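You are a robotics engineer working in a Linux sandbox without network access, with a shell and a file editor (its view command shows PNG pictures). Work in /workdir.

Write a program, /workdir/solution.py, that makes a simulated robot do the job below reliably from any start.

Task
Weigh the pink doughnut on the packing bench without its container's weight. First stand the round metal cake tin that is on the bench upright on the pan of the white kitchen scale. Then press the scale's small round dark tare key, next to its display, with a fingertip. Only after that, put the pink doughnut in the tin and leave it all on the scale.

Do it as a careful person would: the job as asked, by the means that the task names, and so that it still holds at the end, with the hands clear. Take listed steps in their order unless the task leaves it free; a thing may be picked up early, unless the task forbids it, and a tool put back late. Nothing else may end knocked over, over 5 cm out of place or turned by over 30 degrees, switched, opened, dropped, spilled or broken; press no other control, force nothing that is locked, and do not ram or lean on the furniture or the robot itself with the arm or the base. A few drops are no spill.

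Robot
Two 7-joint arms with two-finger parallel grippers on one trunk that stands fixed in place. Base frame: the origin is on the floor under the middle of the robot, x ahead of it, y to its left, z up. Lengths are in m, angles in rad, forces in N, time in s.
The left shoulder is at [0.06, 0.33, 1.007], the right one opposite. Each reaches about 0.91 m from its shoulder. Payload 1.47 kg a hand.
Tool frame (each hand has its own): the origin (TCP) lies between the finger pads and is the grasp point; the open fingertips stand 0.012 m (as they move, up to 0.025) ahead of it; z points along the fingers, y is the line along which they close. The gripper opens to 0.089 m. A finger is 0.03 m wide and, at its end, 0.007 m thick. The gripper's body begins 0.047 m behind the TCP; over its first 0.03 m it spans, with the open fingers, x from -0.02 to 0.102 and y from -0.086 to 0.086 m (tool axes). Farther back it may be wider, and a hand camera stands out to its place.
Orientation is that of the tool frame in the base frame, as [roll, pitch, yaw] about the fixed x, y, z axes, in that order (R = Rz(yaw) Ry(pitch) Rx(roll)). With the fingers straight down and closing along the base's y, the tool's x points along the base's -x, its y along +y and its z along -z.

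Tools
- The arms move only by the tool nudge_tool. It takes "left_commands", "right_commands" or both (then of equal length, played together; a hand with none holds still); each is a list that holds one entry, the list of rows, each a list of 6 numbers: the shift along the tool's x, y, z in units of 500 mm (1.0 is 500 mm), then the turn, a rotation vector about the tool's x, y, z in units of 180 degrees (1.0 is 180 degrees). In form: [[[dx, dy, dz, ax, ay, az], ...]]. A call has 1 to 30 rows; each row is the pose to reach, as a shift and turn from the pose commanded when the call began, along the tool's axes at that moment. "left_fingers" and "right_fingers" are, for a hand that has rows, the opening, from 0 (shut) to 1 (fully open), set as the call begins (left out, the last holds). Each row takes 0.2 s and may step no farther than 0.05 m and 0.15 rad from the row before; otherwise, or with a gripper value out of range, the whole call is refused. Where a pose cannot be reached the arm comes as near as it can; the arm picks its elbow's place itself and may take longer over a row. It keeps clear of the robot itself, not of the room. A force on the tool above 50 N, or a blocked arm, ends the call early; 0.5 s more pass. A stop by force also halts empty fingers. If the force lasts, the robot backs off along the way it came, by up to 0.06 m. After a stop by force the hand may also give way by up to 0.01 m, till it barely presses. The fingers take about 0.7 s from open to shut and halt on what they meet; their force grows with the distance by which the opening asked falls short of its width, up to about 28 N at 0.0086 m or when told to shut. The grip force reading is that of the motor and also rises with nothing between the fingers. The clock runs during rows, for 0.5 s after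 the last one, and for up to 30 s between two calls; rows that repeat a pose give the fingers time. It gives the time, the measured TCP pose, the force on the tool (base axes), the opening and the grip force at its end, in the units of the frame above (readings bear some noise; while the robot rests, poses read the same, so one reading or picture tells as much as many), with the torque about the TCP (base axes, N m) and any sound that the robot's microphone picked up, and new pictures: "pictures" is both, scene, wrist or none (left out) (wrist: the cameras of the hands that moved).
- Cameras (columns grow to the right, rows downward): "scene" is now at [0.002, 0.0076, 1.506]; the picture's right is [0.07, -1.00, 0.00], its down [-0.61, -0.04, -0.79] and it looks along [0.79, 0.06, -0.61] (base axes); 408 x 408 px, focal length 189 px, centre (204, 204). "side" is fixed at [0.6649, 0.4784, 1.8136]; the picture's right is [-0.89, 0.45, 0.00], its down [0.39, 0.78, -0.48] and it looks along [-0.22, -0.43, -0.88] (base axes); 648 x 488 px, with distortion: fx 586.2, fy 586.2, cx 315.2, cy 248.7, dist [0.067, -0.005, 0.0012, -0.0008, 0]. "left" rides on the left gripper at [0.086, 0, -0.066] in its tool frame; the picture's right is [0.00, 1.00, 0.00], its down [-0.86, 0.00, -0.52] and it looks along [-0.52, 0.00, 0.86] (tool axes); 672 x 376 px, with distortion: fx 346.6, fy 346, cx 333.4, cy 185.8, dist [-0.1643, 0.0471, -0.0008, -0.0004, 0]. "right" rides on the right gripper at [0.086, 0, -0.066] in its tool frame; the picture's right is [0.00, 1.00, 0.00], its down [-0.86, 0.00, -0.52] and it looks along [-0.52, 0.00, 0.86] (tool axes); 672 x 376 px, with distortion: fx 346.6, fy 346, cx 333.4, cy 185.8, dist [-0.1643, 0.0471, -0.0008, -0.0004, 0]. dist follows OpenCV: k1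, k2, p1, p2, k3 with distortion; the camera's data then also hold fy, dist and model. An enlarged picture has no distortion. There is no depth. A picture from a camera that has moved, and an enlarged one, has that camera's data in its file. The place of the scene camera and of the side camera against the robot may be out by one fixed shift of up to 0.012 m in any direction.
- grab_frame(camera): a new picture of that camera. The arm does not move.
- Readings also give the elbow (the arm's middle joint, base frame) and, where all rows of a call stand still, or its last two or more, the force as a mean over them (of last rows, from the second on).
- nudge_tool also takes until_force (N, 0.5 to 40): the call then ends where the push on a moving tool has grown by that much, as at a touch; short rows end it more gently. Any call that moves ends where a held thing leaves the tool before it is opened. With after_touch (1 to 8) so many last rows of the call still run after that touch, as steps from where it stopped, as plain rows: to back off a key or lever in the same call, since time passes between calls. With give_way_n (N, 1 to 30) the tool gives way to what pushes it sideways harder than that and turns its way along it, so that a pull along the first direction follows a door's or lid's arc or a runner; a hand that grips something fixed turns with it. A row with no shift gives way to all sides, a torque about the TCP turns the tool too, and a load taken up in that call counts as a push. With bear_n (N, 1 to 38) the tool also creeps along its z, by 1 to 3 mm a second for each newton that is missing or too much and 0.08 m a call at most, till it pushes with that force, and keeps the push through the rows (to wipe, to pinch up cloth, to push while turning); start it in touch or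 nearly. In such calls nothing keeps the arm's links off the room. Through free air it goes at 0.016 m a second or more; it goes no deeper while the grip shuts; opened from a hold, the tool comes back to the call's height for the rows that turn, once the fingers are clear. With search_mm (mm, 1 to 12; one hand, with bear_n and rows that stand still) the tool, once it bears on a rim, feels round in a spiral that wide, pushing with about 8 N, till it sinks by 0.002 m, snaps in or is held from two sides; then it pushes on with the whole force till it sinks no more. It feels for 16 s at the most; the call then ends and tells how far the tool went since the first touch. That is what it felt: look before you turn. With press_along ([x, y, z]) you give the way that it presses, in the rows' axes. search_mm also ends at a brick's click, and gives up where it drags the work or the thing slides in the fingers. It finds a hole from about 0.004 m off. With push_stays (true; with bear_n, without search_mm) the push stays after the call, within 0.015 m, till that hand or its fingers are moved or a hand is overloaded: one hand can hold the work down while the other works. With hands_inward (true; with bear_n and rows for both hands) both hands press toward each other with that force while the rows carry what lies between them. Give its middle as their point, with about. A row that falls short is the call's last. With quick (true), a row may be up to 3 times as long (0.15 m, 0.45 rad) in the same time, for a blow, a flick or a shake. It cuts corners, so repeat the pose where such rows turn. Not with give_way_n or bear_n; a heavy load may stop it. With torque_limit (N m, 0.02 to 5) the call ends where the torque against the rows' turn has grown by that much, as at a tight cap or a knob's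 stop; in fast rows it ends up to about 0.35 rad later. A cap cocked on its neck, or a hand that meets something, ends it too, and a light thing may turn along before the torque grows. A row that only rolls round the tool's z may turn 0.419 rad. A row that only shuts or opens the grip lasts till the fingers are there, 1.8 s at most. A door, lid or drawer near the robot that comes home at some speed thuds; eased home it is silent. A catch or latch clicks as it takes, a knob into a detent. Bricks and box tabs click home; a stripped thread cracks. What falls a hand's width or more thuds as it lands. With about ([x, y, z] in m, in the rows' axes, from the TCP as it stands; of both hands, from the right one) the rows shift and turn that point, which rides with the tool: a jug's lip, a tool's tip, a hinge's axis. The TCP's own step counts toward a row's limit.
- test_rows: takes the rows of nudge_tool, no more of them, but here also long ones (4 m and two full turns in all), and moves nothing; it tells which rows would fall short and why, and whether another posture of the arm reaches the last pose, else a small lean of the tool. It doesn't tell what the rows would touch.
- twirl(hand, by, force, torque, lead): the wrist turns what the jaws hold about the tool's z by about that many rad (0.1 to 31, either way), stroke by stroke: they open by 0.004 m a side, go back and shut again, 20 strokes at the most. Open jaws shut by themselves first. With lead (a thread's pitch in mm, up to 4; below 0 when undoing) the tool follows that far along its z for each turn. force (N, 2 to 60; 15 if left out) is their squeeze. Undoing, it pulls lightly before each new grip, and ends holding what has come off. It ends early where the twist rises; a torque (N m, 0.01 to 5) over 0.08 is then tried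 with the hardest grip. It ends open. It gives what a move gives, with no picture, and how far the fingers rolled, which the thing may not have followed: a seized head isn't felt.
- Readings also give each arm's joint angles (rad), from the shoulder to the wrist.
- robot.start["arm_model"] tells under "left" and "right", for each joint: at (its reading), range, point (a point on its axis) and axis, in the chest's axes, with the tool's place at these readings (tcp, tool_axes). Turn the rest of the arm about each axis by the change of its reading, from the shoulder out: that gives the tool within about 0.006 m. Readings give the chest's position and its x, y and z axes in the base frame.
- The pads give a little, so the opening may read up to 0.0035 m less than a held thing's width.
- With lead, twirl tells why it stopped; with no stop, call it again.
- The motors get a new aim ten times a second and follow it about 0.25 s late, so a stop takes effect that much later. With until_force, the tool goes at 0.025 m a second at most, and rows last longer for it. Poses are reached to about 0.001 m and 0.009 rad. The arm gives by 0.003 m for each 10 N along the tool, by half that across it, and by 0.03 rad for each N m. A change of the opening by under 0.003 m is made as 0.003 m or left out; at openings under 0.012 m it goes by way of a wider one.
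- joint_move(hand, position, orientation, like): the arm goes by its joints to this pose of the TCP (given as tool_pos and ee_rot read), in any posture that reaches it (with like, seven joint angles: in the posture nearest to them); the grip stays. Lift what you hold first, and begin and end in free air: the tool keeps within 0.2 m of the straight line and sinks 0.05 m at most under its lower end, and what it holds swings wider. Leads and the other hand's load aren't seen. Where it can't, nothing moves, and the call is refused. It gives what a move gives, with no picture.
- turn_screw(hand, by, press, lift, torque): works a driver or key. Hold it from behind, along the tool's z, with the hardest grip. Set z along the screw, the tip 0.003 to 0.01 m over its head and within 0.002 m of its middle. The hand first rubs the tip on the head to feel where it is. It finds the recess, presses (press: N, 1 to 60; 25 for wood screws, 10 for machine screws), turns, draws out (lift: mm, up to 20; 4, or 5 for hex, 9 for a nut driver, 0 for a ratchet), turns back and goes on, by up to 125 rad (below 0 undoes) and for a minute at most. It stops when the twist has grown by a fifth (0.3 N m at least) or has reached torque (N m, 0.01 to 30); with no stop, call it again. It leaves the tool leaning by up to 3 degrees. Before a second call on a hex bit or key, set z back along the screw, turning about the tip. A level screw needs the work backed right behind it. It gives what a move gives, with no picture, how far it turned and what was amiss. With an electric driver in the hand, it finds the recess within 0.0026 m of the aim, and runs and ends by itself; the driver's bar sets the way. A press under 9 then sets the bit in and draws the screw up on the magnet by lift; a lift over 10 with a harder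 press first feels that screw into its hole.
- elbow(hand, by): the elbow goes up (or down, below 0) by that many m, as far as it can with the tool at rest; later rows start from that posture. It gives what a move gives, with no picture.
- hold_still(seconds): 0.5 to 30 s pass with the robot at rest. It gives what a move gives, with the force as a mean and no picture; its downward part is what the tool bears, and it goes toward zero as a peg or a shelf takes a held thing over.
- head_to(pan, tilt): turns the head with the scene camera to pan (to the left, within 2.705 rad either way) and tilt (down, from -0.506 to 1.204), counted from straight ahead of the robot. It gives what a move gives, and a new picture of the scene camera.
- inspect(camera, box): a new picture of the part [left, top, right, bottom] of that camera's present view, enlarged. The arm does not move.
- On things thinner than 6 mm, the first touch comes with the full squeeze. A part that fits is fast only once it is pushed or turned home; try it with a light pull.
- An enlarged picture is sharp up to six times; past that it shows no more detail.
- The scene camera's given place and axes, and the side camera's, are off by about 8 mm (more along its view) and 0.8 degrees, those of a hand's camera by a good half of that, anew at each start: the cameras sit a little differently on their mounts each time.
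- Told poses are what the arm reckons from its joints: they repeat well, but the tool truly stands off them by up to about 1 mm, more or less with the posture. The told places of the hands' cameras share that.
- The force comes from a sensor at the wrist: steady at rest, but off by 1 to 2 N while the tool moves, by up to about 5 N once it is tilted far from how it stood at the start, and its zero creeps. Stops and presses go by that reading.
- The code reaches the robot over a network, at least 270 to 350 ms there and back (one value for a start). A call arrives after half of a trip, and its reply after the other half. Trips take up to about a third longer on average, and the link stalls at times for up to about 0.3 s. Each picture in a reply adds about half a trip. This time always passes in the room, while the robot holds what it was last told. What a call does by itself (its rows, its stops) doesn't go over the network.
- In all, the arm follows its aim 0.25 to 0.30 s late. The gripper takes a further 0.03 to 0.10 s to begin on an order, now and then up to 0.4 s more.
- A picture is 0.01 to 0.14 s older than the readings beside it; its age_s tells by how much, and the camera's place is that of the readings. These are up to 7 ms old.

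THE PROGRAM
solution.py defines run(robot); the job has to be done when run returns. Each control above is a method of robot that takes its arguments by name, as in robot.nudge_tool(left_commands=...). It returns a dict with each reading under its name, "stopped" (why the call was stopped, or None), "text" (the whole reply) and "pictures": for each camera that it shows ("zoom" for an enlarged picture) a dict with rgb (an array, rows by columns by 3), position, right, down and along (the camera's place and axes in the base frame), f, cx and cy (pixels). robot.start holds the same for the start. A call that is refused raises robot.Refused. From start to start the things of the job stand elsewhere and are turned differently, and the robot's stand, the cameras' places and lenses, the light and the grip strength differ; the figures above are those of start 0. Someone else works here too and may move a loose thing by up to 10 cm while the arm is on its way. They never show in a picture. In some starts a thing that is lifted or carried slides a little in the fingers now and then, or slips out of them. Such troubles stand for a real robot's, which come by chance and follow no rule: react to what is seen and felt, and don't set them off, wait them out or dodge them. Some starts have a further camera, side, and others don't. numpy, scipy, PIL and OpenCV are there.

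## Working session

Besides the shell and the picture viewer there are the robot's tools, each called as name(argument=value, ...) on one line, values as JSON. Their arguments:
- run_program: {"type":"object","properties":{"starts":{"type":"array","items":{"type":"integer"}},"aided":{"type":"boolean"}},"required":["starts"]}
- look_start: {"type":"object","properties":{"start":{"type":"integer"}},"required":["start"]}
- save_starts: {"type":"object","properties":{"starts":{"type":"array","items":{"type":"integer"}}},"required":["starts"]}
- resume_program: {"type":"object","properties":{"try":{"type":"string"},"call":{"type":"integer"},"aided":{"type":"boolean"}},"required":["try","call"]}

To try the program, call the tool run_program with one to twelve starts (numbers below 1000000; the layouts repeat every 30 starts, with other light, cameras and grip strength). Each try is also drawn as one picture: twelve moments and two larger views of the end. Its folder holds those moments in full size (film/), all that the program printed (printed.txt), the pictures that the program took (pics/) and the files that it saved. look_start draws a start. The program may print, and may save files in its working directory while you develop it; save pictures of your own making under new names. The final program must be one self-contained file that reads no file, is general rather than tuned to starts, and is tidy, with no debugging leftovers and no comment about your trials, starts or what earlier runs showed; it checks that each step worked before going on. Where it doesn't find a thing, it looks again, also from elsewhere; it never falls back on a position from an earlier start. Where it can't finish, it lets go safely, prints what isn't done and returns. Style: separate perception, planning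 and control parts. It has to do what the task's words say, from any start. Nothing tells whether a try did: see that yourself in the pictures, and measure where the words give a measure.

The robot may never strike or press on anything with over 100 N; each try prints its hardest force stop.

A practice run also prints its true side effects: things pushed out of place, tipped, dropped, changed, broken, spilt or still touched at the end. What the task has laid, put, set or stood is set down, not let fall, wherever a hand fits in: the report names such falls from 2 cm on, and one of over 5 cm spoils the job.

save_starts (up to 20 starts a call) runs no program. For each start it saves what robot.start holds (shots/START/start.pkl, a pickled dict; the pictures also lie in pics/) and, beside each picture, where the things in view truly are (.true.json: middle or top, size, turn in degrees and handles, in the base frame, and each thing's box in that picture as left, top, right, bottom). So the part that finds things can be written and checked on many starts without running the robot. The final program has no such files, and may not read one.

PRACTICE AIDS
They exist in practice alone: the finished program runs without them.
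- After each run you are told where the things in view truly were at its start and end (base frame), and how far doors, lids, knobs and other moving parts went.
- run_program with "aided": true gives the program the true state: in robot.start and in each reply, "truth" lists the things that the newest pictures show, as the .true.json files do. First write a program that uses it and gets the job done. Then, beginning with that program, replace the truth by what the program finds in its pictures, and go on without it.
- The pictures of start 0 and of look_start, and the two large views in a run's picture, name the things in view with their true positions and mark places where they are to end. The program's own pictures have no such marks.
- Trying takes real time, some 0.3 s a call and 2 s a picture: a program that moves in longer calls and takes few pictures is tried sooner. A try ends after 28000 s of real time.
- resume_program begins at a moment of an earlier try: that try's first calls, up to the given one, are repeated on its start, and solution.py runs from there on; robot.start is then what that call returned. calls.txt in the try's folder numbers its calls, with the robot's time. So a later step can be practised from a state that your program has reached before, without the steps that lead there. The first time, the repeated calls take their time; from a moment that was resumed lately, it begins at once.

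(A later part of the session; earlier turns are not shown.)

```bash
cd /workdir; ls; ls runs; wc -l src/*.py; cat dev/build.sh; cat dev/debug.py
```

```text
__pycache__
dev
pics
runs
shots
solution.py
src
start0
003_start0
004_start0
005_start0
006_start0
007_start0
008_start0
009_start0
010_start0
011_start0
011_start12
011_start13
012_start0
012_start13
012_start42
013_start0
013_start13
013_start2
014_start1
014_start10
014_start11
014_start3
014_start4
014_start5
014_start6
014_start7
014_start8
014_start9
015_start1
  123 src/a_head.py
  100 src/b_view.py
   61 src/c_mount.py
  152 src/d_ring.py
   74 src/e_scale.py
   49 src/f_stereo.py
  222 src/g_plan.py
  123 src/h_ctl.py
  405 src/i_job.py
 1309 total
#!/bin/sh
cd /workdir; cat src/*.py | cat -s | python -c "
import sys,re
s=sys.stdin.read()
s=re.sub(r'\n+(?=(class |def |@dataclass|# -----))','\n\n\n',s)
s=re.sub(r'(@dataclass.*)\n\n\n',r'\1\n',s)
s=re.sub(r'(# -----.*)\n\n\n',r'\1\n\n',s)
sys.stdout.write(s)" > solution.py
[ "$1" = debug ] && cat dev/debug.py >> solution.py
python -m py_compile solution.py; wc -l solution.py


# ---- development only
import pickle, builtins, time as _time
_LOG=open('log.txt','w')
def dlog(*a): builtins.print(*a,file=_LOG,flush=True)
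class _Spy:
    def __init__(s,r): s.r=r; s.start=r.start; s.Refused=r.Refused; s.n=0; s.truth={}; s.last=dict(r.start); s.job=None; s.seen={}
    def __getattr__(s,name):
        import inspect as I
        def call(**kw):
            who=[f.function for f in I.stack()[1:7] if not f.function.startswith(('_','<')) and f.function not in('run','call')]
            try: rep=getattr(s.r,name)(**kw)
            except Exception as e: dlog('EXC',name,e); raise
            s.n+=1; s.last.update({k:v for k,v in rep.items() if k!='pictures'})
            for t in rep.get('truth') or []:
                if t['name']=='doughnut' and abs(t['centre'][2]-0.87)<0.0005 and 'doughnut' in s.truth and gap(t['centre'],s.truth['doughnut']['centre'])>0.15: continue
                s.truth[t['name']]=t
            h='left' if 'left_commands' in kw else 'right'
            if name=='nudge_tool':
                a=s.job.arms[HANDS.index(h)]
                dlog(s.n,rep['time_s'],h[0],'<'.join(who[:3]),len(kw[h+'_commands'][0]),rep[h+'_tool_pos'],'F',rep[h+'_contact_force'],'w',rep[h+'_gripper_width'],(rep['stopped'] or '')[:200],rep.get('heard') or '',[f'{k}:{v}' for k,v in rep.items() if 'reach' in k or 'short' in k] or '')
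            elif name=='test_rows': dlog(s.n,'test',{k:v for k,v in rep.items() if 'short' in k or 'posture' in k or 'lean' in k})
            for cam,pic in (rep.get('pictures') or {}).items():
                f=f'{s.n:03d}_{who[1] if len(who)>1 else who[0]}'; dlog(s.n,'pic',f)
                pickle.dump(dict(pic=pic,last={k:v for k,v in s.last.items() if k not in('pictures','arm_model')},truth=s.truth),open(f+'.pkl','wb'))
                for k in('round cake tin','doughnut','kitchen scale'):
                    if k in s.truth:
                        t=s.truth[k]; v=(t['centre'],t.get('tilt'),t.get('yaw'),t.get('top_z'))
                        if s.seen.get(k)!=v: dlog('   ##',k,v)
                        s.seen[k]=v
            return rep
        return call
def _wrap(name):
    f=globals()[name]
    def g(*a,**k):
        r=f(*a,**k); v=r
        if isinstance(r,Ring): v=(np.round(r.centre,4),round(r.support,2))
        elif isinstance(r,Scale): v=(np.round(r.key,4),round(np.degrees(r.heading),1))
        elif isinstance(r,np.ndarray): v=np.round(r,4) if r.size<5 else r.shape
        elif isinstance(r,list): v=[np.round(heading_and_tilt(getattr(p,'grasp',p)),2) for p in r[:2]]
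        import inspect as I
        if I.stack()[1].function!='find_tin': dlog('   ',name,v)
        return r
    globals()[name]=g
for _n in('find_tin','find_doughnut','find_scale','shows_zero','fit_rim','held_doughnut','tin_transfers','doughnut_transfers','key_presses'): _wrap(_n)
def print(*a): dlog('PRINT',*a); builtins.print(*a)
def run(robot):
    spy=_Spy(robot); spy.job=Weighing(spy); spy.job.run(); dlog('bench',spy.job.bench)
```

```bash
cd /workdir; cat src/a_head.py src/b_view.py src/c_mount.py
```

```text
"""Weigh the pink doughnut: stand the cake tin on the scale, tare, put the doughnut in.

The file has four parts: perception (pictures to places), planning (places to hand
poses), control (hand poses to robot calls) and the job, which ties them together.
Lengths are in m, angles in rad, forces in N, places in the base frame.
"""
from contextlib import suppress
from dataclasses import dataclass, replace
from itertools import product

import cv2
import numpy as np
from scipy.optimize import least_squares
from scipy.spatial import cKDTree
from scipy.spatial.transform import Rotation

# Shapes of the things of the job.
TIN_RADIUS = 0.069
TIN_INNER_RADIUS = 0.0665
TIN_HEIGHT = 0.080
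DOUGHNUT_RING = 0.0280          # radius of the circle through the middle of the dough
DOUGHNUT_TUBE = 0.0168          # radius of the dough round that circle
DOUGHNUT_RADIUS = DOUGHNUT_RING + DOUGHNUT_TUBE
SCALE_HEIGHT = 0.018
KEY_HEIGHT = 0.021
KEY_RADIUS = 0.0088
# Places on the scale, as (ahead, to the left) of its key.
PAN_MIDDLE = (0.104, 0.055)
SCALE_MIDDLE, SCALE_HALF = (0.086, 0.055), (0.110, 0.085)
DISPLAY_MIDDLE, DISPLAY_HALF = (0.0, 0.055), (0.0115, 0.028)

# The robot.
HANDS = ("left", "right")
FULL_OPENING = 0.0888
FINGER_HALF_WIDTH = 0.015
CAMERA_PLACE = np.array([0.086, 0.0, -0.066])      # in the tool frame
CAMERA_AXIS = np.array([-0.517, 0.0, 0.856])
CAMERA_TILT = 0.54                                 # the lean at which it looks straight down

UP = np.array([0.0, 0.0, 1.0])


class Setback(Exception):
    """A step did not work; the job looks at how things stand and tries again."""


class NotFound(Exception):
    """A thing was not to be seen from any of the places that were tried."""


@dataclass(frozen=True)
class Pose:
    """A place and the axes (as columns) of a tool frame."""
    place: np.ndarray
    axes: np.ndarray

    def shifted(self, shift):
        return Pose(self.place + shift, self.axes)

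    def raised(self, height):
        return self.shifted(UP * height)

    def to_base(self, points):
        return self.place + np.asarray(points) @ self.axes.T

    def to_tool(self, points):
        return (np.asarray(points) - self.place) @ self.axes

    def turn_to(self, other):
        """The rotation vector, in this frame, that leads to the other's axes."""
        return Rotation.from_matrix(self.axes.T @ other.axes).as_rotvec()

    def toward(self, other, share):
        turn = Rotation.from_rotvec(share * self.turn_to(other)).as_matrix()
        return Pose(self.place + share * (other.place - self.place), self.axes @ turn)


@dataclass(frozen=True)
class Scale:
    """The kitchen scale: the top of its tare key, and the way from its front to its back."""
    key: np.ndarray
    heading: float

    def point(self, ahead, left):
        """Points on the scale's top, given from the key."""
        ahead, left = (np.asarray(a, float)[..., None] for a in (ahead, left))
        return (self.key + UP * (SCALE_HEIGHT - KEY_HEIGHT)
                + ahead * direction(self.heading) + left * direction(self.heading + np.pi / 2))

    @property
    def pan(self):
        return self.point(*PAN_MIDDLE)

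    def covers(self, points, margin=0.0):
        offset = np.asarray(points) - self.point(*SCALE_MIDDLE)
        ahead, left = (np.abs(offset @ direction(self.heading + a)) for a in (0, np.pi / 2))
        return (ahead < SCALE_HALF[0] + margin) & (left < SCALE_HALF[1] + margin)


def direction(heading):
    """Level unit vectors with these headings."""
    heading = np.asarray(heading, float)
    return np.stack([np.cos(heading), np.sin(heading), np.zeros_like(heading)], axis=-1)


def circle(count):
    return direction(np.linspace(0, 2 * np.pi, count, endpoint=False))


def gap(a, b):
    """Distance seen from above."""
    return np.linalg.norm((np.asarray(a) - np.asarray(b))[..., :2], axis=-1)


def at_height(point, height):
    return np.array([point[0], point[1], height])


def fingertip_reach(opening):
    """How far the fingertips stand ahead of the TCP: they swing forward as they close."""
    swing = 0.035465 - (FULL_OPENING - opening) / 2
    return 0.012 + np.sqrt(0.055 ** 2 - swing ** 2) - np.sqrt(0.055 ** 2 - 0.035465 ** 2)


# ------------------------------------------------------------------------------ perception

class Camera:
    """A camera at one place: maps between pixels and the base frame."""

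    def __init__(self, picture):
        self.origin = np.array(picture["position"], float)
        self.axes = np.array([picture["right"], picture["down"], picture["along"]], float).T
        self.focal = np.array([picture["f"], picture.get("fy", picture["f"])])
        self.centre = np.array([picture["cx"], picture["cy"]])
        self.lens = np.array(picture.get("dist", np.zeros(5)), float)

    def _distort(self, flat):
        k1, k2, p1, p2, k3 = self.lens
        x, y = flat[..., 0], flat[..., 1]
        r2 = x * x + y * y
        gain = 1 + r2 * (k1 + r2 * (k2 + r2 * k3))
        return np.stack([x * gain + 2 * p1 * x * y + p2 * (r2 + 2 * x * x),
                         y * gain + 2 * p2 * x * y + p1 * (r2 + 2 * y * y)], axis=-1)

    def project(self, points):
        local = (np.asarray(points) - self.origin) @ self.axes
        flat = local[..., :2] / np.maximum(local[..., 2:], 1e-3)
        return self.centre + self.focal * self._distort(np.clip(flat, -3, 3))

    def slopes(self, pixels):
        """The pixels' rays, scaled to go down by 1; those near level are cut short."""
        seen = (np.asarray(pixels, float) - self.centre) / self.focal
        flat = seen.copy()
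        for _ in range(8):
            flat += seen - self._distort(flat)
        rays = np.concatenate([flat, np.ones_like(flat[..., :1])], axis=-1) @ self.axes.T
        return rays / np.maximum(-rays[..., 2:], 0.2)

    def pixel_size(self, point):
        return np.linalg.norm(point - self.origin) / self.focal[0]


class View(Camera):
    """A picture as layers in which the bench's ordinary white is 1, whatever the light."""

    def __init__(self, picture, mount=None, hand=None, opening=FULL_OPENING):
        super().__init__(picture)
        if mount is not None:
            self.origin, self.axes = mount.correct(self, hand)
        self.rgb = picture["rgb"]
        self.hidden = np.zeros(self.rgb.shape[:2], np.uint8)
        if hand is not None:
            self._hide_fingers(hand, opening)
        red, green, blue = cv2.split(self._balanced())
        self.light = (red + green + blue) / 3
        self.blush = red - green
        self.redness = np.log(red / green)
        self.blueness = np.log(blue / green)

    def _balanced(self):
        rgb = cv2.GaussianBlur(self.rgb.astype(np.float32), (0, 0), 0.7) + 4
        pixels = rgb[::3, ::3].reshape(-1, 3)
        least = pixels.min(axis=1)
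        bright = pixels[least >= np.median(least)]
        unclipped = bright[bright.max(axis=1) < 254]
        bright = unclipped if len(unclipped) > 0.2 * len(bright) else bright
        cast = np.median(bright / bright.mean(axis=1, keepdims=True), axis=0)
        return rgb / (cast * np.median(bright.mean(axis=1)))

    def _hide_fingers(self, hand, opening):
        tip = fingertip_reach(opening)
        for side in (-1, 1):
            for back, front, inner, outer, half in ((0.045, -0.001, -0.001, 0.011, 0.016),
                                                    (0.065, 0.043, -0.001, 0.026, 0.019)):
                corners = [(x, side * (opening / 2 + y), tip - z)
                           for x in (-half, half) for y in (inner, outer) for z in (back, front)]
                pixels = self.project(hand.to_base(corners)).round().astype(np.int32)
                cv2.fillConvexPoly(self.hidden, cv2.convexHull(pixels), 1)

    def sample(self, layer, points):
        """The layer's values at these points, NaN where they are out of sight."""
        pixels = self.project(points).astype(np.float32)
        shown = np.where(self.hidden > 0, np.nan, layer).astype(np.float32)
        grid = pixels.reshape(-1, pixels.shape[-2], 2)
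        values = cv2.remap(shown, grid, None, cv2.INTER_LINEAR,
                           borderMode=cv2.BORDER_CONSTANT, borderValue=np.nan)
        return values.reshape(pixels.shape[:-1])

    def share(self, mask, points):
        """Of those points that are in sight, the share that lies in the mask."""
        values = self.sample(mask, points)
        return np.nansum(values) / max(np.isfinite(values).sum(), 1)

    def ground_grid(self, height, cell, reach=0.65):
        """A level grid of points at this height under the part of the room in view."""
        rows, columns = self.hidden.shape
        border = [(u, v) for u in (0, columns / 2, columns) for v in (0, rows / 2, rows)]
        hits = self.origin + self.slopes(border) * (self.origin[2] - height)
        low = np.maximum(hits.min(axis=0), hits[4] - reach)
        high = np.minimum(hits.max(axis=0), hits[4] + reach)
        x, y = np.meshgrid(np.arange(low[0], high[0], cell), np.arange(low[1], high[1], cell))
        return np.stack([x, y, np.full_like(x, height)], axis=-1)


class Mount:
    """How a hand's camera truly sits, learnt from where it sees the open fingers."""

    # Straight parts of a finger's outline: two ends and the way out of the finger. They are
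    # in the tool frame, with y counted outward from the pad.
    EDGES = np.array([[(0.0137, 0.0043, 0.0120), (0.0137, 0.0068, 0.0120), (1, 0, 0)],
                      [(0.0100, 0.0000, 0.0099), (-0.0090, 0.0000, 0.0099), (0, 0, 1)],
                      [(-0.0137, 0.0000, 0.0060), (-0.0137, 0.0000, -0.0100), (-1, 0, 0)],
                      [(0.0150, 0.0082, 0.0090), (0.0150, 0.0082, -0.0020), (0, 1, 0)],
                      [(0.0150, 0.0094, -0.0080), (0.0150, 0.0094, -0.0200), (0, 1, 0)]])

    def __init__(self):
        self.error = np.zeros(4)    # a shift in the tool frame, and a roll about the line of sight
        self.brightest = 0.0        # over all pictures: only the fingers stay dark in it

    def correct(self, camera, hand):
        roll = Rotation.from_rotvec(self.error[3] * camera.axes[:, 2]).as_matrix()
        return camera.origin + hand.axes @ self.error[:3], roll @ camera.axes

    def learn(self, picture, hand):
        """Takes in one more picture with the fingers fully open and empty."""
        view = View(picture)
        self.brightest = np.maximum(self.brightest, view.light)
        share = np.linspace(0, 1, 8)[:, None, None]
        points = (self.EDGES[:, 0] * (1 - share) + self.EDGES[:, 1] * share).reshape(-1, 3)
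        points = points + (0, FULL_OPENING / 2, 0)
        beyond = points + 0.001 * np.tile(self.EDGES[:, 2], (len(share), 1))
        points, beyond = (hand.to_base(np.vstack([p, p * (1, -1, 1)])) for p in (points, beyond))

        def pixels(error):
            roll = Rotation.from_rotvec(error[3] * view.axes[:, 2]).as_matrix()
            return view.project(view.origin + (points - hand.axes @ error[:3] - view.origin) @ roll)

        outline = view.project(points).reshape(2, len(share), -1, 2)
        along = np.gradient(outline, axis=1).reshape(-1, 2)
        normals = along[:, ::-1] * (1, -1) / np.linalg.norm(along, axis=1, keepdims=True)
        normals *= np.sign(np.sum(normals * (view.project(beyond) - view.project(points)), 1))[:, None]

        steps = np.arange(-0.018, 0.0181, 0.0015)
        shifts = np.stack(np.meshgrid(steps[3:-3], steps[3:-3], steps[::2]), -1).reshape(-1, 3)
        shifts = shifts @ view.axes.T
        tried = view.project(points - shifts[:, None])
        contrast = self._read(tried + 4 * normals) - self._read(tried - 4 * normals)
        error = np.append(shifts[np.clip(contrast, -0.3, 0.3).mean(1).argmax()] @ hand.axes, 0)
        for reach in (8, 4, 3):
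            offsets = np.arange(-reach, reach + 1.0)
            start = pixels(error)
            profiles = self._read(start[:, None] + offsets[:, None] * normals[:, None])
            found, rise = strongest_fall(-profiles, offsets)
            clear = rise > 0.15
            if clear.mean() < 0.5:
                return
            error = least_squares(lambda e: (np.sum((pixels(e) - start) * normals, 1) - found)[clear],
                                  error, loss="cauchy", f_scale=reach / 6, x_scale=0.001).x
        self.error = error

    def _read(self, pixels):
        return cv2.remap(self.brightest, pixels.astype(np.float32), None, cv2.INTER_LINEAR,
                         borderMode=cv2.BORDER_REPLICATE)
```

```bash
cd /workdir; cat src/d_ring.py src/e_scale.py src/f_stereo.py
```

```text
@dataclass(frozen=True)
class Ring:
    """A level round outline: a circle, or a torus with this tube radius round the circle."""
    centre: np.ndarray
    radius: float
    tube: float = 0.0
    support: float = 0.0        # the share of the whole outline that was found as an edge

    def outline_radius(self, slopes, outward):
        """How far out the outline seems to lie, for rays that pass it with these slopes."""
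        return self.radius + self.tube * np.sqrt(1 + np.sum(slopes * outward, axis=-1) ** 2)

    def misses(self, origin, slopes):
        """By how much the rays with these slopes pass outside the outline."""
        offset = origin + slopes * (origin[2] - self.centre[2]) - self.centre
        distance = np.maximum(np.linalg.norm(offset, axis=-1), 1e-6)
        return distance - self.outline_radius(slopes, offset / distance[:, None])


def strongest_fall(profiles, offsets):
    """For each profile, the offset at which it falls most steeply, and the fall around there."""
    falls = np.nan_to_num(profiles[:, :-2] - profiles[:, 2:], nan=-np.inf)
    rows, best = np.arange(len(falls)), np.clip(falls.argmax(axis=1), 1, falls.shape[1] - 2)
    before, peak, after = (falls[rows, best + k] for k in (-1, 0, 1))
    found = np.isfinite(before + after) & (peak >= before) & (peak >= after)
    before, peak, after = (np.where(found, value, 0.0) for value in (before, peak, after))
    between = 0.5 * (after - before) / np.maximum(2 * peak - before - after, 1e-9)
    return offsets[best + 1] + between * (offsets[1] - offsets[0]), before + peak + after


def edge_rays(view, layer, ring, span, least_fall, count):
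    """Rays through the edge within span of the ring's outline, where the layer falls outward."""
    outward = circle(count)
    slopes = ring.centre + ring.radius * outward - view.origin
    radii = ring.outline_radius(slopes / -slopes[:, 2:], outward)
    pixel = view.pixel_size(ring.centre)
    steps = max(int(span / pixel), 2) + 2
    offsets = np.arange(-steps, steps + 1) * pixel
    points = ring.centre + (radii[:, None] + offsets)[..., None] * outward[:, None]
    found, fall = strongest_fall(view.sample(layer, points), offsets)
    edges = (ring.centre + (radii + found)[:, None] * outward)[fall > least_fall] - view.origin
    return edges / -edges[:, 2:]


def fit_ring(view, layer, ring, span, least_fall, free_height=True, count=90):
    """The ring, moved onto the edges near it; its known size tells how high it lies."""
    pixel = view.pixel_size(ring.centre)

    def moved(shift):
        return replace(ring, centre=ring.centre + np.pad(shift, (0, 3 - len(shift))))

    for reach in (span, span / 2, span / 4):
        slopes = edge_rays(view, layer, ring, reach, least_fall, count)
        if len(slopes) < count / 6:
            return replace(ring, support=0.0)
        fit = least_squares(lambda shift: moved(shift).misses(view.origin, slopes),
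                            np.zeros(3 if free_height else 2),
                            loss="cauchy", f_scale=max(pixel, reach / 5))
        ring = moved(fit.x)
        if ring.centre[2] > view.origin[2] - 0.05:
            return replace(ring, support=0.0)
    on_outline = np.abs(fit.fun) < max(1.5 * pixel, 0.03 * (ring.radius + ring.tube))
    return replace(ring, support=on_outline.sum() / count)


def ring_guesses(view, mask, radius, tube):
    """Rings of the given size whose outlines would explain the edges of the mask's blobs."""
    mask = cv2.morphologyEx((mask & (view.hidden == 0)).astype(np.uint8), cv2.MORPH_OPEN,
                            np.ones((3, 3), np.uint8))
    blind = cv2.dilate(view.hidden, np.ones((5, 5), np.uint8),
                       borderType=cv2.BORDER_CONSTANT, borderValue=1)
    contours, _ = cv2.findContours(mask, cv2.RETR_EXTERNAL, cv2.CHAIN_APPROX_NONE)
    chance = np.random.default_rng(0)
    for contour in sorted(contours, key=cv2.contourArea, reverse=True)[:6]:
        pixels = contour[:, 0]
        pixels = pixels[blind[pixels[:, 1], pixels[:, 0]] == 0]
        if len(pixels) < 50:
            continue
        points = view.slopes(pixels)[:, :2]
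        for _ in range(2):
            picks = points[chance.integers(len(points), size=(300, 3))]
            system = np.concatenate([2 * picks, np.ones((300, 3, 1))], axis=2)
            middles = (np.linalg.pinv(system) @ np.sum(picks ** 2, axis=2)[..., None])[:, :2, 0]
            sizes = np.linalg.norm(picks[:, 0] - middles, axis=1)[:, None]
            near = np.abs(np.linalg.norm(points - middles[:, None], axis=2) - sizes) < 0.006
            near &= (sizes > (radius + tube) / 1.0) & (sizes < (radius + tube) / 0.07)
            best = near.sum(axis=1).argmax()
            if near[best].sum() < 40:
                break
            depth = (radius + tube) / sizes[best, 0]
            yield Ring(view.origin + depth * np.append(middles[best], -1), radius, tube)
            points = points[~near[best]]
            if len(points) < 100:
                break


def disc(centre, radii):
    return centre + np.asarray(radii)[:, None, None] * circle(36)


def pink_mask(view):
    return ((view.redness > 0.2) & (view.redness < 0.8) & (view.light > 0.35)
            & (view.blueness > -0.04) & (view.blueness < view.redness))


def fit_rim(view, centre, span, free_height=True):
    """The inner edge of the tin's rim, where its dark inside ends."""
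    darkness = -np.sqrt(np.minimum(view.light, 0.8))
    return fit_ring(view, darkness, Ring(centre, TIN_INNER_RADIUS), span, 0.2, free_height)


def find_tin(view, low, high):
    """The middle of the tin's rim, if that lies between these heights: a dark brown disc."""
    dark = (view.light < 0.2) | (view.light < 0.4) & (view.redness > 0.2)
    inside = dark | (view.redness > 0.15)
    found = []
    for guess in ring_guesses(view, dark, TIN_INNER_RADIUS, 0.0):
        if not low - 0.04 < guess.centre[2] < high + 0.04:
            continue
        rim = fit_rim(view, guess.centre, 0.006)
        if (rim.support > 0.3 and low < rim.centre[2] < high
                and view.share(dark, disc(rim.centre, [0.057, 0.061])) > 0.7
                and view.share(inside, disc(rim.centre, [0.01, 0.025, 0.04, 0.05])) > 0.85):
            found.append(rim)
    return max(found, key=lambda ring: ring.support).centre if found else None


def find_doughnut(view, low, high):
    """The middle of the pink doughnut, if that lies between these heights."""
    pink = pink_mask(view)
    found = []
    for guess in ring_guesses(view, pink, DOUGHNUT_RING, DOUGHNUT_TUBE):
        if not low - 0.08 < guess.centre[2] < high + 0.08:
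            continue
        ring = fit_ring(view, view.blush, guess, 0.006, 0.15)
        glaze = disc(ring.centre + UP * 0.8 * DOUGHNUT_TUBE, [0.024, 0.030])
        if (ring.support > 0.3 and low < ring.centre[2] < high
                and view.share(pink & (view.light > 0.45), glaze) > 0.7):
            found.append(ring)
    return max(found, key=lambda ring: ring.support).centre if found else None


def held_doughnut(view, hand):
    """The pixels of the doughnut, if it is near enough to fill the gap between the fingers."""
    glaze = (view.redness > 0.2) & (view.blueness > -0.1) & (view.light > 0.22)
    across = hand.to_base([(x, y, 0.0) for x in (0.005, 0.012) for y in (-0.028, -0.022, 0.022, 0.028)])
    if view.share(glaze, across) < 0.7:
        return None
    return cv2.dilate(cv2.morphologyEx(glaze.astype(np.uint8), cv2.MORPH_OPEN, np.ones((15, 15))),
                      np.ones((13, 13)))


def panel_points(margin, count=9):
    """(ahead, left) of points round the display's border, this far outside it."""
    along = np.linspace(-1, 1, count)
    half_ahead, half_left = DISPLAY_HALF[0] + margin, DISPLAY_HALF[1] + margin
    ahead = np.r_[np.full(count, half_ahead), np.full(count, -half_ahead),
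                  np.tile(0.6 * DISPLAY_HALF[0] * along[::2], 2)]
    left = np.r_[np.tile(0.9 * DISPLAY_HALF[1] * along, 2),
                 np.repeat([half_left, -half_left], len(along[::2]))]
    return DISPLAY_MIDDLE[0] + ahead, DISPLAY_MIDDLE[1] + left


def round_panel(view, layer, key, headings, margin):
    """The layer's values round the display, for each of the headings the scale might have."""
    points = [Scale(key, heading).point(*panel_points(margin)) for heading in headings]
    return view.sample(layer, np.array(points))


def key_guesses(view, height):
    """Dark dots of the key's size on a white ground, the likeliest first."""
    cell = 0.0015
    grid = view.ground_grid(height, cell)
    light = np.nan_to_num(view.sample(np.minimum(view.light, 1.0), grid), nan=0.3)
    distance = cell * np.hypot(*np.mgrid[-9:10, -9:10])
    dot = (distance < KEY_RADIUS - 0.001).astype(np.float32)
    collar = ((distance > KEY_RADIUS + 0.002) & (distance < KEY_RADIUS + 0.004)).astype(np.uint8)
    contrast = cv2.erode(light, collar) - cv2.filter2D(light, -1, dot / dot.sum())
    peaks = (contrast == cv2.dilate(contrast, np.ones((9, 9), np.uint8))) & (contrast > 0.1)
    return grid[peaks][np.argsort(-contrast[peaks])[:12]]


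def find_scale(view, bench):
    """The scale, by its round dark key with the grey-green display beside it."""
    green = cv2.GaussianBlur(np.minimum(-view.redness, -view.blueness), (0, 0), 1.0)
    best, best_score = None, 0.02
    for key in key_guesses(view, bench + KEY_HEIGHT):
        rim = fit_ring(view, -view.light, Ring(key, KEY_RADIUS), 0.002, 0.2, False, count=36)
        if rim.support < 0.7:
            continue
        headings = np.radians(np.arange(0, 360, 3))
        inner, outer = (round_panel(view, green, rim.centre, headings, m) for m in (-0.003, 0.004))
        lit = round_panel(view, view.light, rim.centre, headings, 0.004) > 0.55
        scores = np.nan_to_num(np.clip(inner - outer, -0.08, 0.08) * lit).mean(axis=1)
        if scores.max() > best_score:
            best, best_score = Scale(rim.centre, headings[scores.argmax()]), scores.max()
    if best is None:
        return None
    headings = best.heading + np.radians(np.arange(-6, 6.1, 0.25))
    inner, outer = (round_panel(view, view.light, best.key, headings, m) for m in (-0.001, 0.001))
    sharpness = np.nan_to_num(np.clip(outer - inner, -0.25, 0.25)).mean(axis=1)
    weights = np.maximum(sharpness - 0.7 * sharpness.max(), 1e-9)
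    return replace(best, heading=float(np.average(headings, weights=weights)))


def shows_zero(view, scale):
    """Whether the display reads '0 g', a lone hollow digit; None where it cannot be read."""
    cell = 0.0004
    left, ahead = np.meshgrid(-np.arange(-0.026, 0.026, cell), -np.arange(-0.009, 0.009, cell))
    panel = view.sample(view.light, scale.point(DISPLAY_MIDDLE[0] + ahead, DISPLAY_MIDDLE[1] + left))
    if not np.isfinite(panel).all():
        return None
    ink, ground = np.percentile(panel, [3, 75])
    if ink > 0.75 * ground:
        return None
    written = panel < (ink + ground) / 2
    columns = np.flatnonzero(written.sum(axis=0) > 3)
    if len(columns) == 0 or np.ptp(columns) * cell > 0.032:
        return False
    digit = panel[:, columns[0]:columns[0] + int(0.009 / cell)]
    rows = np.flatnonzero((digit < (ink + ground) / 2).any(axis=1))
    waist = digit[rows[0] + len(rows) // 3:rows[-1] - len(rows) // 3 + 1]
    sides = [part.min(axis=1).max() for part in np.array_split(waist, 2, axis=1)]
    return bool(waist[:, waist.shape[1] // 2].min() > max(sides))



def standing_points(views, bench):
    """Points on the edges of whatever stands on the bench, by the parallax between the views."""
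    first = views[0]
    depth = first.origin[2] - bench
    cell = 1.3 * depth / first.focal[0]
    grid = first.ground_grid(bench, cell, reach=depth)
    shades = [np.log(view.light + 0.15) for view in views]
    reference, *others = [view.sample(shade - cv2.GaussianBlur(shade, (0, 0), 3.0), grid)
                          for view, shade in zip(views, shades)]
    strength = cv2.blur(np.nan_to_num(np.abs(reference)), (5, 5))
    slope_x, slope_y = (np.nan_to_num(1000 * cv2.Sobel(first.sample(shades[0], grid), -1, *order))
                        .astype(np.int16) for order in ((1, 0), (0, 1)))
    edges = (cv2.Canny(slope_x, slope_y, 180, 300, L2gradient=True) > 0) & (strength > 0.015)

    def cost(height):
        """How badly the views agree at the edges, if these lie at this height."""
        total, seen = 0.05 * strength, 0.05
        for view, other in zip(views[1:], others):
            near = first.origin + (grid[0, 0] - first.origin) * (first.origin[2] - height) / depth
            stretch = (view.origin[2] - bench) / (view.origin[2] - height)
            shift = (view.origin + stretch * (near - view.origin) - grid[0, 0]) / cell
            zoom = stretch * (first.origin[2] - height) / depth
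            moved = cv2.warpAffine(other, np.array([[zoom, 0, shift[0]], [0, zoom, shift[1]]]),
                                   grid.shape[1::-1], flags=cv2.INTER_LINEAR | cv2.WARP_INVERSE_MAP,
                                   borderValue=np.nan)
            misfit = np.abs(moved - reference)
            known = np.isfinite(misfit)
            total = total + cv2.blur(np.where(known, misfit, 0), (5, 5))
            seen = seen + cv2.blur(known.astype(np.float32), (5, 5))
        return (total / seen)[edges], seen[edges]

    stride = cell / max(gap(view.origin, first.origin) for view in views)
    parallaxes = stride * np.arange(-int(0.95 / stride), int(0.9 / stride))
    costs, seen = np.transpose([cost(bench + depth * p / (1 + p)) for p in parallaxes], (1, 2, 0))
    rows, best = np.arange(len(costs)), np.clip(costs.argmin(axis=1), 1, len(parallaxes) - 2)
    before, least, after = (costs[rows, best + k] for k in (-1, 0, 1))
    elsewhere = np.abs(np.arange(len(parallaxes)) - best[:, None]) > 2
    sure = ((least < 0.45 * strength[edges]) & (seen[rows, best] > 1.8)
            & (least < 0.65 * np.where(elsewhere, costs, np.inf).min(axis=1)))
    between = 0.5 * (before - after) / np.maximum(before + after - 2 * least, 1e-9)
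    parallax = parallaxes[best] + stride * np.clip(between, -0.5, 0.5)
    points = first.origin + (grid[edges] - first.origin) / (1 + parallax[:, None])
    points = points[sure & (points[:, 2] > bench + 0.009)]
    if len(points) == 0:
        return points
    return points[cKDTree(points).query_ball_point(points, 0.007, return_length=True) >= 6]
```

```bash
cd /workdir; cat src/g_plan.py src/h_ctl.py
```

```text
# -------------------------------------------------------------------------------- planning

TIN_GRIP_RADIUS = 0.0645        # from the tin's middle to the TCP, along the closing line
TIN_GRIP_DEPTH = 0.012          # of the TCP under the rim
TIN_GRIP_BEHIND = 0.003         # shut fingers meet the wall a little ahead of the TCP
TIN_OPENING = 0.038
DOUGHNUT_OPENING = 0.074        # a squeeze of about 1 N: it holds, and leaves no dent
DOUGHNUT_IN_HAND = np.array([-0.002, 0.0, 0.009])
DOUGHNUT_DIP = 0.55             # its far edge is dipped so far, to reach the tin's floor
HEADING_CHOICES = (0.0, 0.15, -0.15, 0.3, -0.3, 0.5, -0.5, 0.75, -0.75, 1.0, -1.0)


def hand_pose(place, heading, tilt):
    """Fingers down and leaning by tilt toward the heading, the camera on their far side."""
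    axes = Rotation.from_euler("yz", [-tilt, heading]).as_matrix() @ np.diag([1.0, -1.0, -1.0])
    return Pose(np.array(place, float), axes)


def heading_and_tilt(pose):
    across = pose.axes[:, 1]
    return np.arctan2(across[0], -across[1]), np.arctan2(pose.axes[2, 0], -pose.axes[2, 2])


class Reach:
    """Where an arm gets to, and the poses that suit it."""

    WRIST_BACK, WRIST_OFFSET, ARM_LENGTH = 0.2468, 0.076, 0.6489
    MARGIN = 0.008
    MOST_TILT = 1.15

    def __init__(self, shoulder):
        self.shoulder = shoulder
        self.outward = np.sign(shoulder[1])

    def heading(self, point):
        return np.arctan2(point[1] - self.shoulder[1], point[0] - self.shoulder[0])

    def allows(self, *poses):
        for pose in poses:
            x, y, z = pose.to_tool(self.shoulder)
            span = np.hypot(z + self.WRIST_BACK, np.hypot(x, y) - self.WRIST_OFFSET)
            if span > self.ARM_LENGTH - self.MARGIN:
                return False
        return True

    def least_tilt(self, pose_at, start):
        """pose_at(tilt) for the least tilt from start on that is in reach, else for the most."""
        poses = [pose_at(tilt) for tilt in np.arange(start, max(self.MOST_TILT, start + 0.01), 0.02)]
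        return next((pose for pose in poses if self.allows(pose)), poses[-1])

    def leaning(self, pose):
        """The pose, leaning as much further as it takes to get there."""
        heading, tilt = heading_and_tilt(pose)
        return self.least_tilt(lambda more: hand_pose(pose.place, heading, more), tilt)

    def looking_at(self, point, distance):
        """The camera at this distance from the point, as nearly over it as may be."""
        def pose_at(tilt):
            pose = hand_pose(point, self.heading(point), tilt)
            return pose.shifted(-pose.axes @ (CAMERA_PLACE + distance * CAMERA_AXIS))
        return self.least_tilt(pose_at, CAMERA_TILT)

    def scanning(self, point, distance):
        """Three camera places for parallax; the last is the one to measure from."""
        front = self.looking_at(point + 0.035 * direction(self.heading(point)), distance)
        across = front.axes[:, 1]
        behind = front.shifted(-0.035 * np.cross(UP, across))
        return [front.shifted(0.035 * across), front.shifted(-0.035 * across), behind]

    def perch(self, heading, tilt=0.85):
        """High over the room near the shoulder, the camera looking out over it."""
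        return hand_pose(self.shoulder + 0.43 * direction(heading) + 0.21 * UP, heading, tilt)

    def parked(self):
        return self.perch(0.25 * self.outward, 0.7)


def box_points(x, y, z, spacing):
    """Points over the faces of a box with these (least, most) bounds."""
    ticks = [np.linspace(low, high, int(abs(high - low) / spacing) + 2) for low, high in (x, y, z)]
    grid = np.stack(np.meshgrid(*ticks, indexing="ij"), axis=-1)
    face = np.ones(grid.shape[:3], bool)
    face[1:-1, 1:-1, 1:-1] = False
    return grid[face]


def hand_points(opening):
    """Points over the fingers, the gripper with its camera and the wrist, in the tool frame."""
    inner, tip, half = opening / 2, fingertip_reach(opening), FINGER_HALF_WIDTH
    finger = np.vstack([box_points((-half, half), (inner, inner + 0.009), (tip - 0.04, tip), 0.005),
                        box_points((-0.02, 0.02), (inner, inner + 0.025), (-0.047, tip - 0.042), 0.008)])
    return np.vstack([finger, finger * (1, -1, 1),
                      box_points((-0.02, 0.102), (-0.08, 0.08), (-0.077, -0.047), 0.012),
                      box_points((-0.04, 0.04), (-0.045, 0.045), (-0.2, -0.1), 0.015),
                      box_points((-0.11, 0.04), (-0.06, 0.06), (-0.28, -0.21), 0.015)])


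class Clutter:
    """What stands on the bench, as upright columns under the points that were seen of it."""

    def __init__(self, tops, bench):
        self.tops = np.unique(np.round(np.reshape(tops, (-1, 3)) / 0.003), axis=0) * 0.003
        columns = [self.tops - UP * drop for drop in np.arange(0, 0.2, 0.005)]
        points = np.vstack(columns)
        self.tree = cKDTree(points[points[:, 2] > bench])

    def crowding(self, pose, points):
        """0 where the points keep a finger's breadth from everything, 1 where they touch."""
        distances, _ = self.tree.query(pose.to_base(points), distance_upper_bound=0.015)
        return max(0.0, 1 - distances.min() / 0.015) ** 2

    def highest(self, start, end, radius):
        """The highest top within radius of the straight way from start to end."""
        way = (end - start)[:2]
        share = np.clip((self.tops - start)[:, :2] @ way / max(way @ way, 1e-9), 0, 1)
        ahead = (share > 0) & (gap(self.tops, start + share[:, None] * (end - start)) < radius)
        return self.tops[ahead, 2].max(initial=-np.inf)


def rim_points(tin):
    return tin + TIN_RADIUS * circle(120)


def scale_points(scale):
    (ahead, left), (long, wide) = SCALE_MIDDLE, SCALE_HALF
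    grid = np.meshgrid(ahead + np.linspace(-long, long, 45), left + np.linspace(-wide, wide, 35))
    return scale.point(*grid).reshape(-1, 3)


@dataclass(frozen=True)
class Transfer:
    """The poses of the hand as it takes a thing up and sets it down elsewhere."""
    hover: Pose
    grasp: Pose
    lifted: Pose
    over: Pose
    release: Pose

    def poses(self):
        return [self.hover, self.grasp, self.lifted, self.over, self.release]


def rim_grasp(rim, heading, tilt, side):
    """The fingers astride the tin's wall, on the hand's right of its middle for side 1."""
    pose = hand_pose(rim - UP * TIN_GRIP_DEPTH - TIN_GRIP_BEHIND * direction(heading), heading, tilt)
    return pose.shifted(side * TIN_GRIP_RADIUS * pose.axes[:, 1])


def tin_transfers(reach, tin, pan, clutter):
    """Ways to carry the tin level and low to the pan, the best first."""
    goal = pan + UP * TIN_HEIGHT
    floor = max(tin[2] - TIN_HEIGHT + 0.02, pan[2] + 0.027,
                clutter.highest(tin, pan, TIN_RADIUS + 0.008) + 0.02)
    rim = min(floor, pan[2] + 0.14) + TIN_HEIGHT
    hand = hand_points(TIN_OPENING)
    rated = []
    for side, turn, tilt in product((1, -1), HEADING_CHOICES, (0.5, 0.6, 0.7)):
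        grasp = rim_grasp(tin, reach.heading(tin) + turn, tilt, side)
        release = rim_grasp(goal, reach.heading(goal), tilt, side)
        plan = Transfer(reach.leaning(grasp.raised(0.07)), grasp, grasp.raised(rim - tin[2]),
                        release.raised(rim - goal[2]), release)
        if reach.allows(*plan.poses()):
            crowding = max(clutter.crowding(pose, hand) for pose in (grasp, release))
            rated.append((5 * crowding + abs(turn) + 2 * tilt + 0.1 * (side == reach.outward), plan))
    return best_first(rated)


def doughnut_grasp(doughnut, heading, tilt):
    pose = hand_pose(doughnut, heading, tilt)
    return pose.shifted(-pose.axes @ DOUGHNUT_IN_HAND)


def over_and_in(reach, tin):
    """The hand over the tin's middle, and as deep in it as the open gripper fits."""
    heading = reach.heading(tin)
    over = reach.leaning(hand_pose(tin + UP * 0.06, heading, 0.0))
    inside = reach.least_tilt(lambda tilt: hand_pose(tin - UP * (0.030 - 0.02 * tilt), heading, tilt), 0.0)
    return over, inside


def doughnut_transfers(reach, doughnut, tin, clutter, avoid):
    """Ways to bring the doughnut into the tin, the best first; avoid lists headings that failed."""
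    over, inside = over_and_in(reach, tin)
    least = heading_and_tilt(inside)[1] + DOUGHNUT_DIP
    hand = hand_points(FULL_OPENING)
    rated = []
    for turn, more in product(HEADING_CHOICES, (-0.15, 0.0, 0.15)):
        heading = reach.heading(doughnut) + turn
        grasp = reach.least_tilt(lambda tilt: doughnut_grasp(doughnut, heading, tilt), least + more)
        lifted = reach.leaning(grasp.raised(over.place[2] - grasp.place[2]))
        plan = Transfer(reach.leaning(grasp.raised(0.045)), grasp, lifted, over, inside)
        if reach.allows(*plan.poses()):
            failed = any(abs(heading - other) < 0.1 for other in avoid)
            misfit = abs(heading_and_tilt(grasp)[1] - least)
            rated.append((5 * clutter.crowding(grasp, hand) + abs(turn) + 3 * misfit + 2 * failed, plan))
    return best_first(rated)


def key_press(key, heading, tilt):
    """The hand with the lowest edge of its shut fingertips on the key."""
    pose = hand_pose(key, heading, tilt)
    return pose.shifted(-pose.axes @ (-0.0137, 0.0, fingertip_reach(0.0) - 0.001))


def key_presses(reach, scale, clutter):
    """Ways to press the key that keep the hand off the tin, the best first."""
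    hand = hand_points(0.0)
    rated = []
    for turn, tilt in product(HEADING_CHOICES, (CAMERA_TILT, 0.75, 0.3, 0.0)):
        heading = reach.heading(scale.key) + turn
        press = key_press(scale.key, heading, tilt)
        if reach.allows(press, reach.leaning(press.raised(0.1))):
            askew = np.linalg.norm(direction(heading) - direction(scale.heading))
            rated.append((8 * clutter.crowding(press.raised(-0.003), hand) + abs(turn) + 0.5 * askew
                          + abs(tilt - CAMERA_TILT), press))
    return best_first(rated)


def best_first(rated):
    return [plan for _, plan in sorted(rated, key=lambda pair: pair[0])]


# --------------------------------------------------------------------------------- control

class Arm:
    """One arm with its gripper and its camera."""

    def __init__(self, robot, name):
        self.robot, self.name = robot, name
        self.model = robot.start["arm_model"][name]
        chest = Pose(np.array(robot.start["chest position"]), np.array(robot.start["chest axes"]).T)
        self.reach = Reach(chest.to_base(self.model["point"][0]))
        self.mount = Mount()
        self._note(robot.start)
        self.aim = self.pose        # the commanded pose, from which a call's rows count

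    def _note(self, reply):
        if self.name + "_tool_pos" in reply:
            axes = Rotation.from_euler("xyz", reply[self.name + "_ee_rot"]).as_matrix()
            self.pose = Pose(np.array(reply[self.name + "_tool_pos"]), axes)
            self.opening = reply[self.name + "_gripper_width"]
            self.joints = reply[self.name + "_joint angles"]
        return reply

    def _rows(self, poses):
        return [[float(value) for value in (*self.aim.to_tool(pose.place) / 0.5,
                                            *self.aim.turn_to(pose) / np.pi)] for pose in poses]

    def _steps(self, goals, stride):
        steps, start = [], self.aim
        for goal in goals:
            count = int(max(np.linalg.norm(goal.place - start.place) / stride,
                            np.linalg.norm(start.turn_to(goal)) / min(0.14, 3.5 * stride))) + 1
            steps += [start.toward(goal, (k + 1) / count) for k in range(count)]
            start = goal
        return steps

    def _play(self, steps, opening=None, **options):
        """Sends the steps as one call and keeps the aim in step with where the hand got to."""
        options[self.name + "_commands"] = [self._rows(steps)]
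        if opening is not None:
            options[self.name + "_fingers"] = float(min(opening / FULL_OPENING, 1.0))
        try:
            reply = self._note(self.robot.nudge_tool(**options))
        except self.robot.Refused as refusal:
            raise Setback(f"the {self.name} arm refused a move: {refusal}") from refusal
        arrived = not reply["stopped"] and self._is_at(steps[-1], 0.004, 0.025)
        self.aim = steps[-1].toward(self.pose, 0.5) if arrived else self.pose
        return reply

    def _is_at(self, pose, distance, angle):
        return (np.linalg.norm(pose.place - self.pose.place) < distance
                and np.linalg.norm(pose.turn_to(self.pose)) < angle)

    def can_follow(self, poses):
        """Whether the arm, by its own reckoning, gets through these poses."""
        try:
            reply = self.robot.test_rows(**{self.name + "_commands": [self._rows(poses)]})
        except self.robot.Refused:
            return False
        return not reply.get(self.name + " hand would fall short")

    def move(self, *goals, opening=None, stride=0.04):
        """Through free air, along straight lines from goal to goal."""
        steps = self._steps(goals, stride)
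        for first in range(0, len(steps), 30):
            part = steps[first:first + 30]
            reply = self._play(part, opening)
            if reply["stopped"]:
                raise Setback(f"the {self.name} arm was stopped: {reply['stopped']}")
            if not self._is_at(part[-1], 0.015, 0.08):
                raise Setback(f"the {self.name} arm did not get where it was sent")

    def settle(self, goal):
        """Takes out what is left of the way to a goal that has to be met closely."""
        if not self._is_at(goal, 0.0008, 0.015):
            self.move(self.aim.shifted(goal.place - self.pose.place))

    def feel(self, goal, force, stride=0.003):
        """Creeps toward the goal; returns whether something stopped the hand on the way."""
        steps = self._steps([goal], max(stride, np.linalg.norm(goal.place - self.aim.place) / 29))
        return bool(self._play(steps[:30], until_force=force)["stopped"])

    def set_fingers(self, opening):
        self._play([self.aim] * 3, opening)

    def turn_camera_outward(self):
        """Rolls the hand till its camera is on the far side, the way that unwinds the wrist."""
        wanted = self.aim.axes.T @ direction(self.reach.heading(self.aim.place))
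        sense = np.sign(np.dot(self.model["axis"][6], self.model["tool_axes"][2]))
        rolls = np.arctan2(wanted[1], wanted[0]) + 2 * np.pi * np.array([-1, 0, 1])
        roll = rolls[np.abs(self.joints[6] + sense * rolls).argmin()]
        start = self.aim
        for half in np.array_split(np.linspace(0, roll, 2 + int(abs(roll) / 0.35) + 1)[1:], 2):
            self._play([Pose(start.place, start.axes @ Rotation.from_euler("z", angle).as_matrix())
                        for angle in half], FULL_OPENING)

    def look(self, empty=True):
        """A view from the hand's camera, which learns its mounting from open, empty fingers."""
        picture = self._note(self.robot.grab_frame(camera=self.name))["pictures"][self.name]
        if empty and self.opening > FULL_OPENING - 0.0003:
            self.mount.learn(picture, self.pose)
        return View(picture, self.mount, self.pose, self.opening)


class Head:
    """The scene camera, kept on one spot to see whether the scale stays where it is."""

    def __init__(self, robot):
        self.robot = robot
        self.camera = Camera(robot.start["pictures"]["scene"])

    def turn_to(self, point):
        way = point - self.camera.origin
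        tilt = np.clip(np.arctan2(-way[2], np.hypot(*way[:2])), -0.5, 1.2)
        reply = self.robot.head_to(pan=float(np.arctan2(way[1], way[0])), tilt=float(tilt))
        self.camera = Camera(reply["pictures"]["scene"])

    def look_closely(self, point):
        half = 0.2 / self.camera.pixel_size(point)
        middle = np.clip(self.camera.project(point), half, 2 * self.camera.centre - half)
        box = [int(value) for value in (*(middle - half), *(middle + half))]
        return View(self.robot.inspect(camera="scene", box=box)["pictures"]["zoom"])
```

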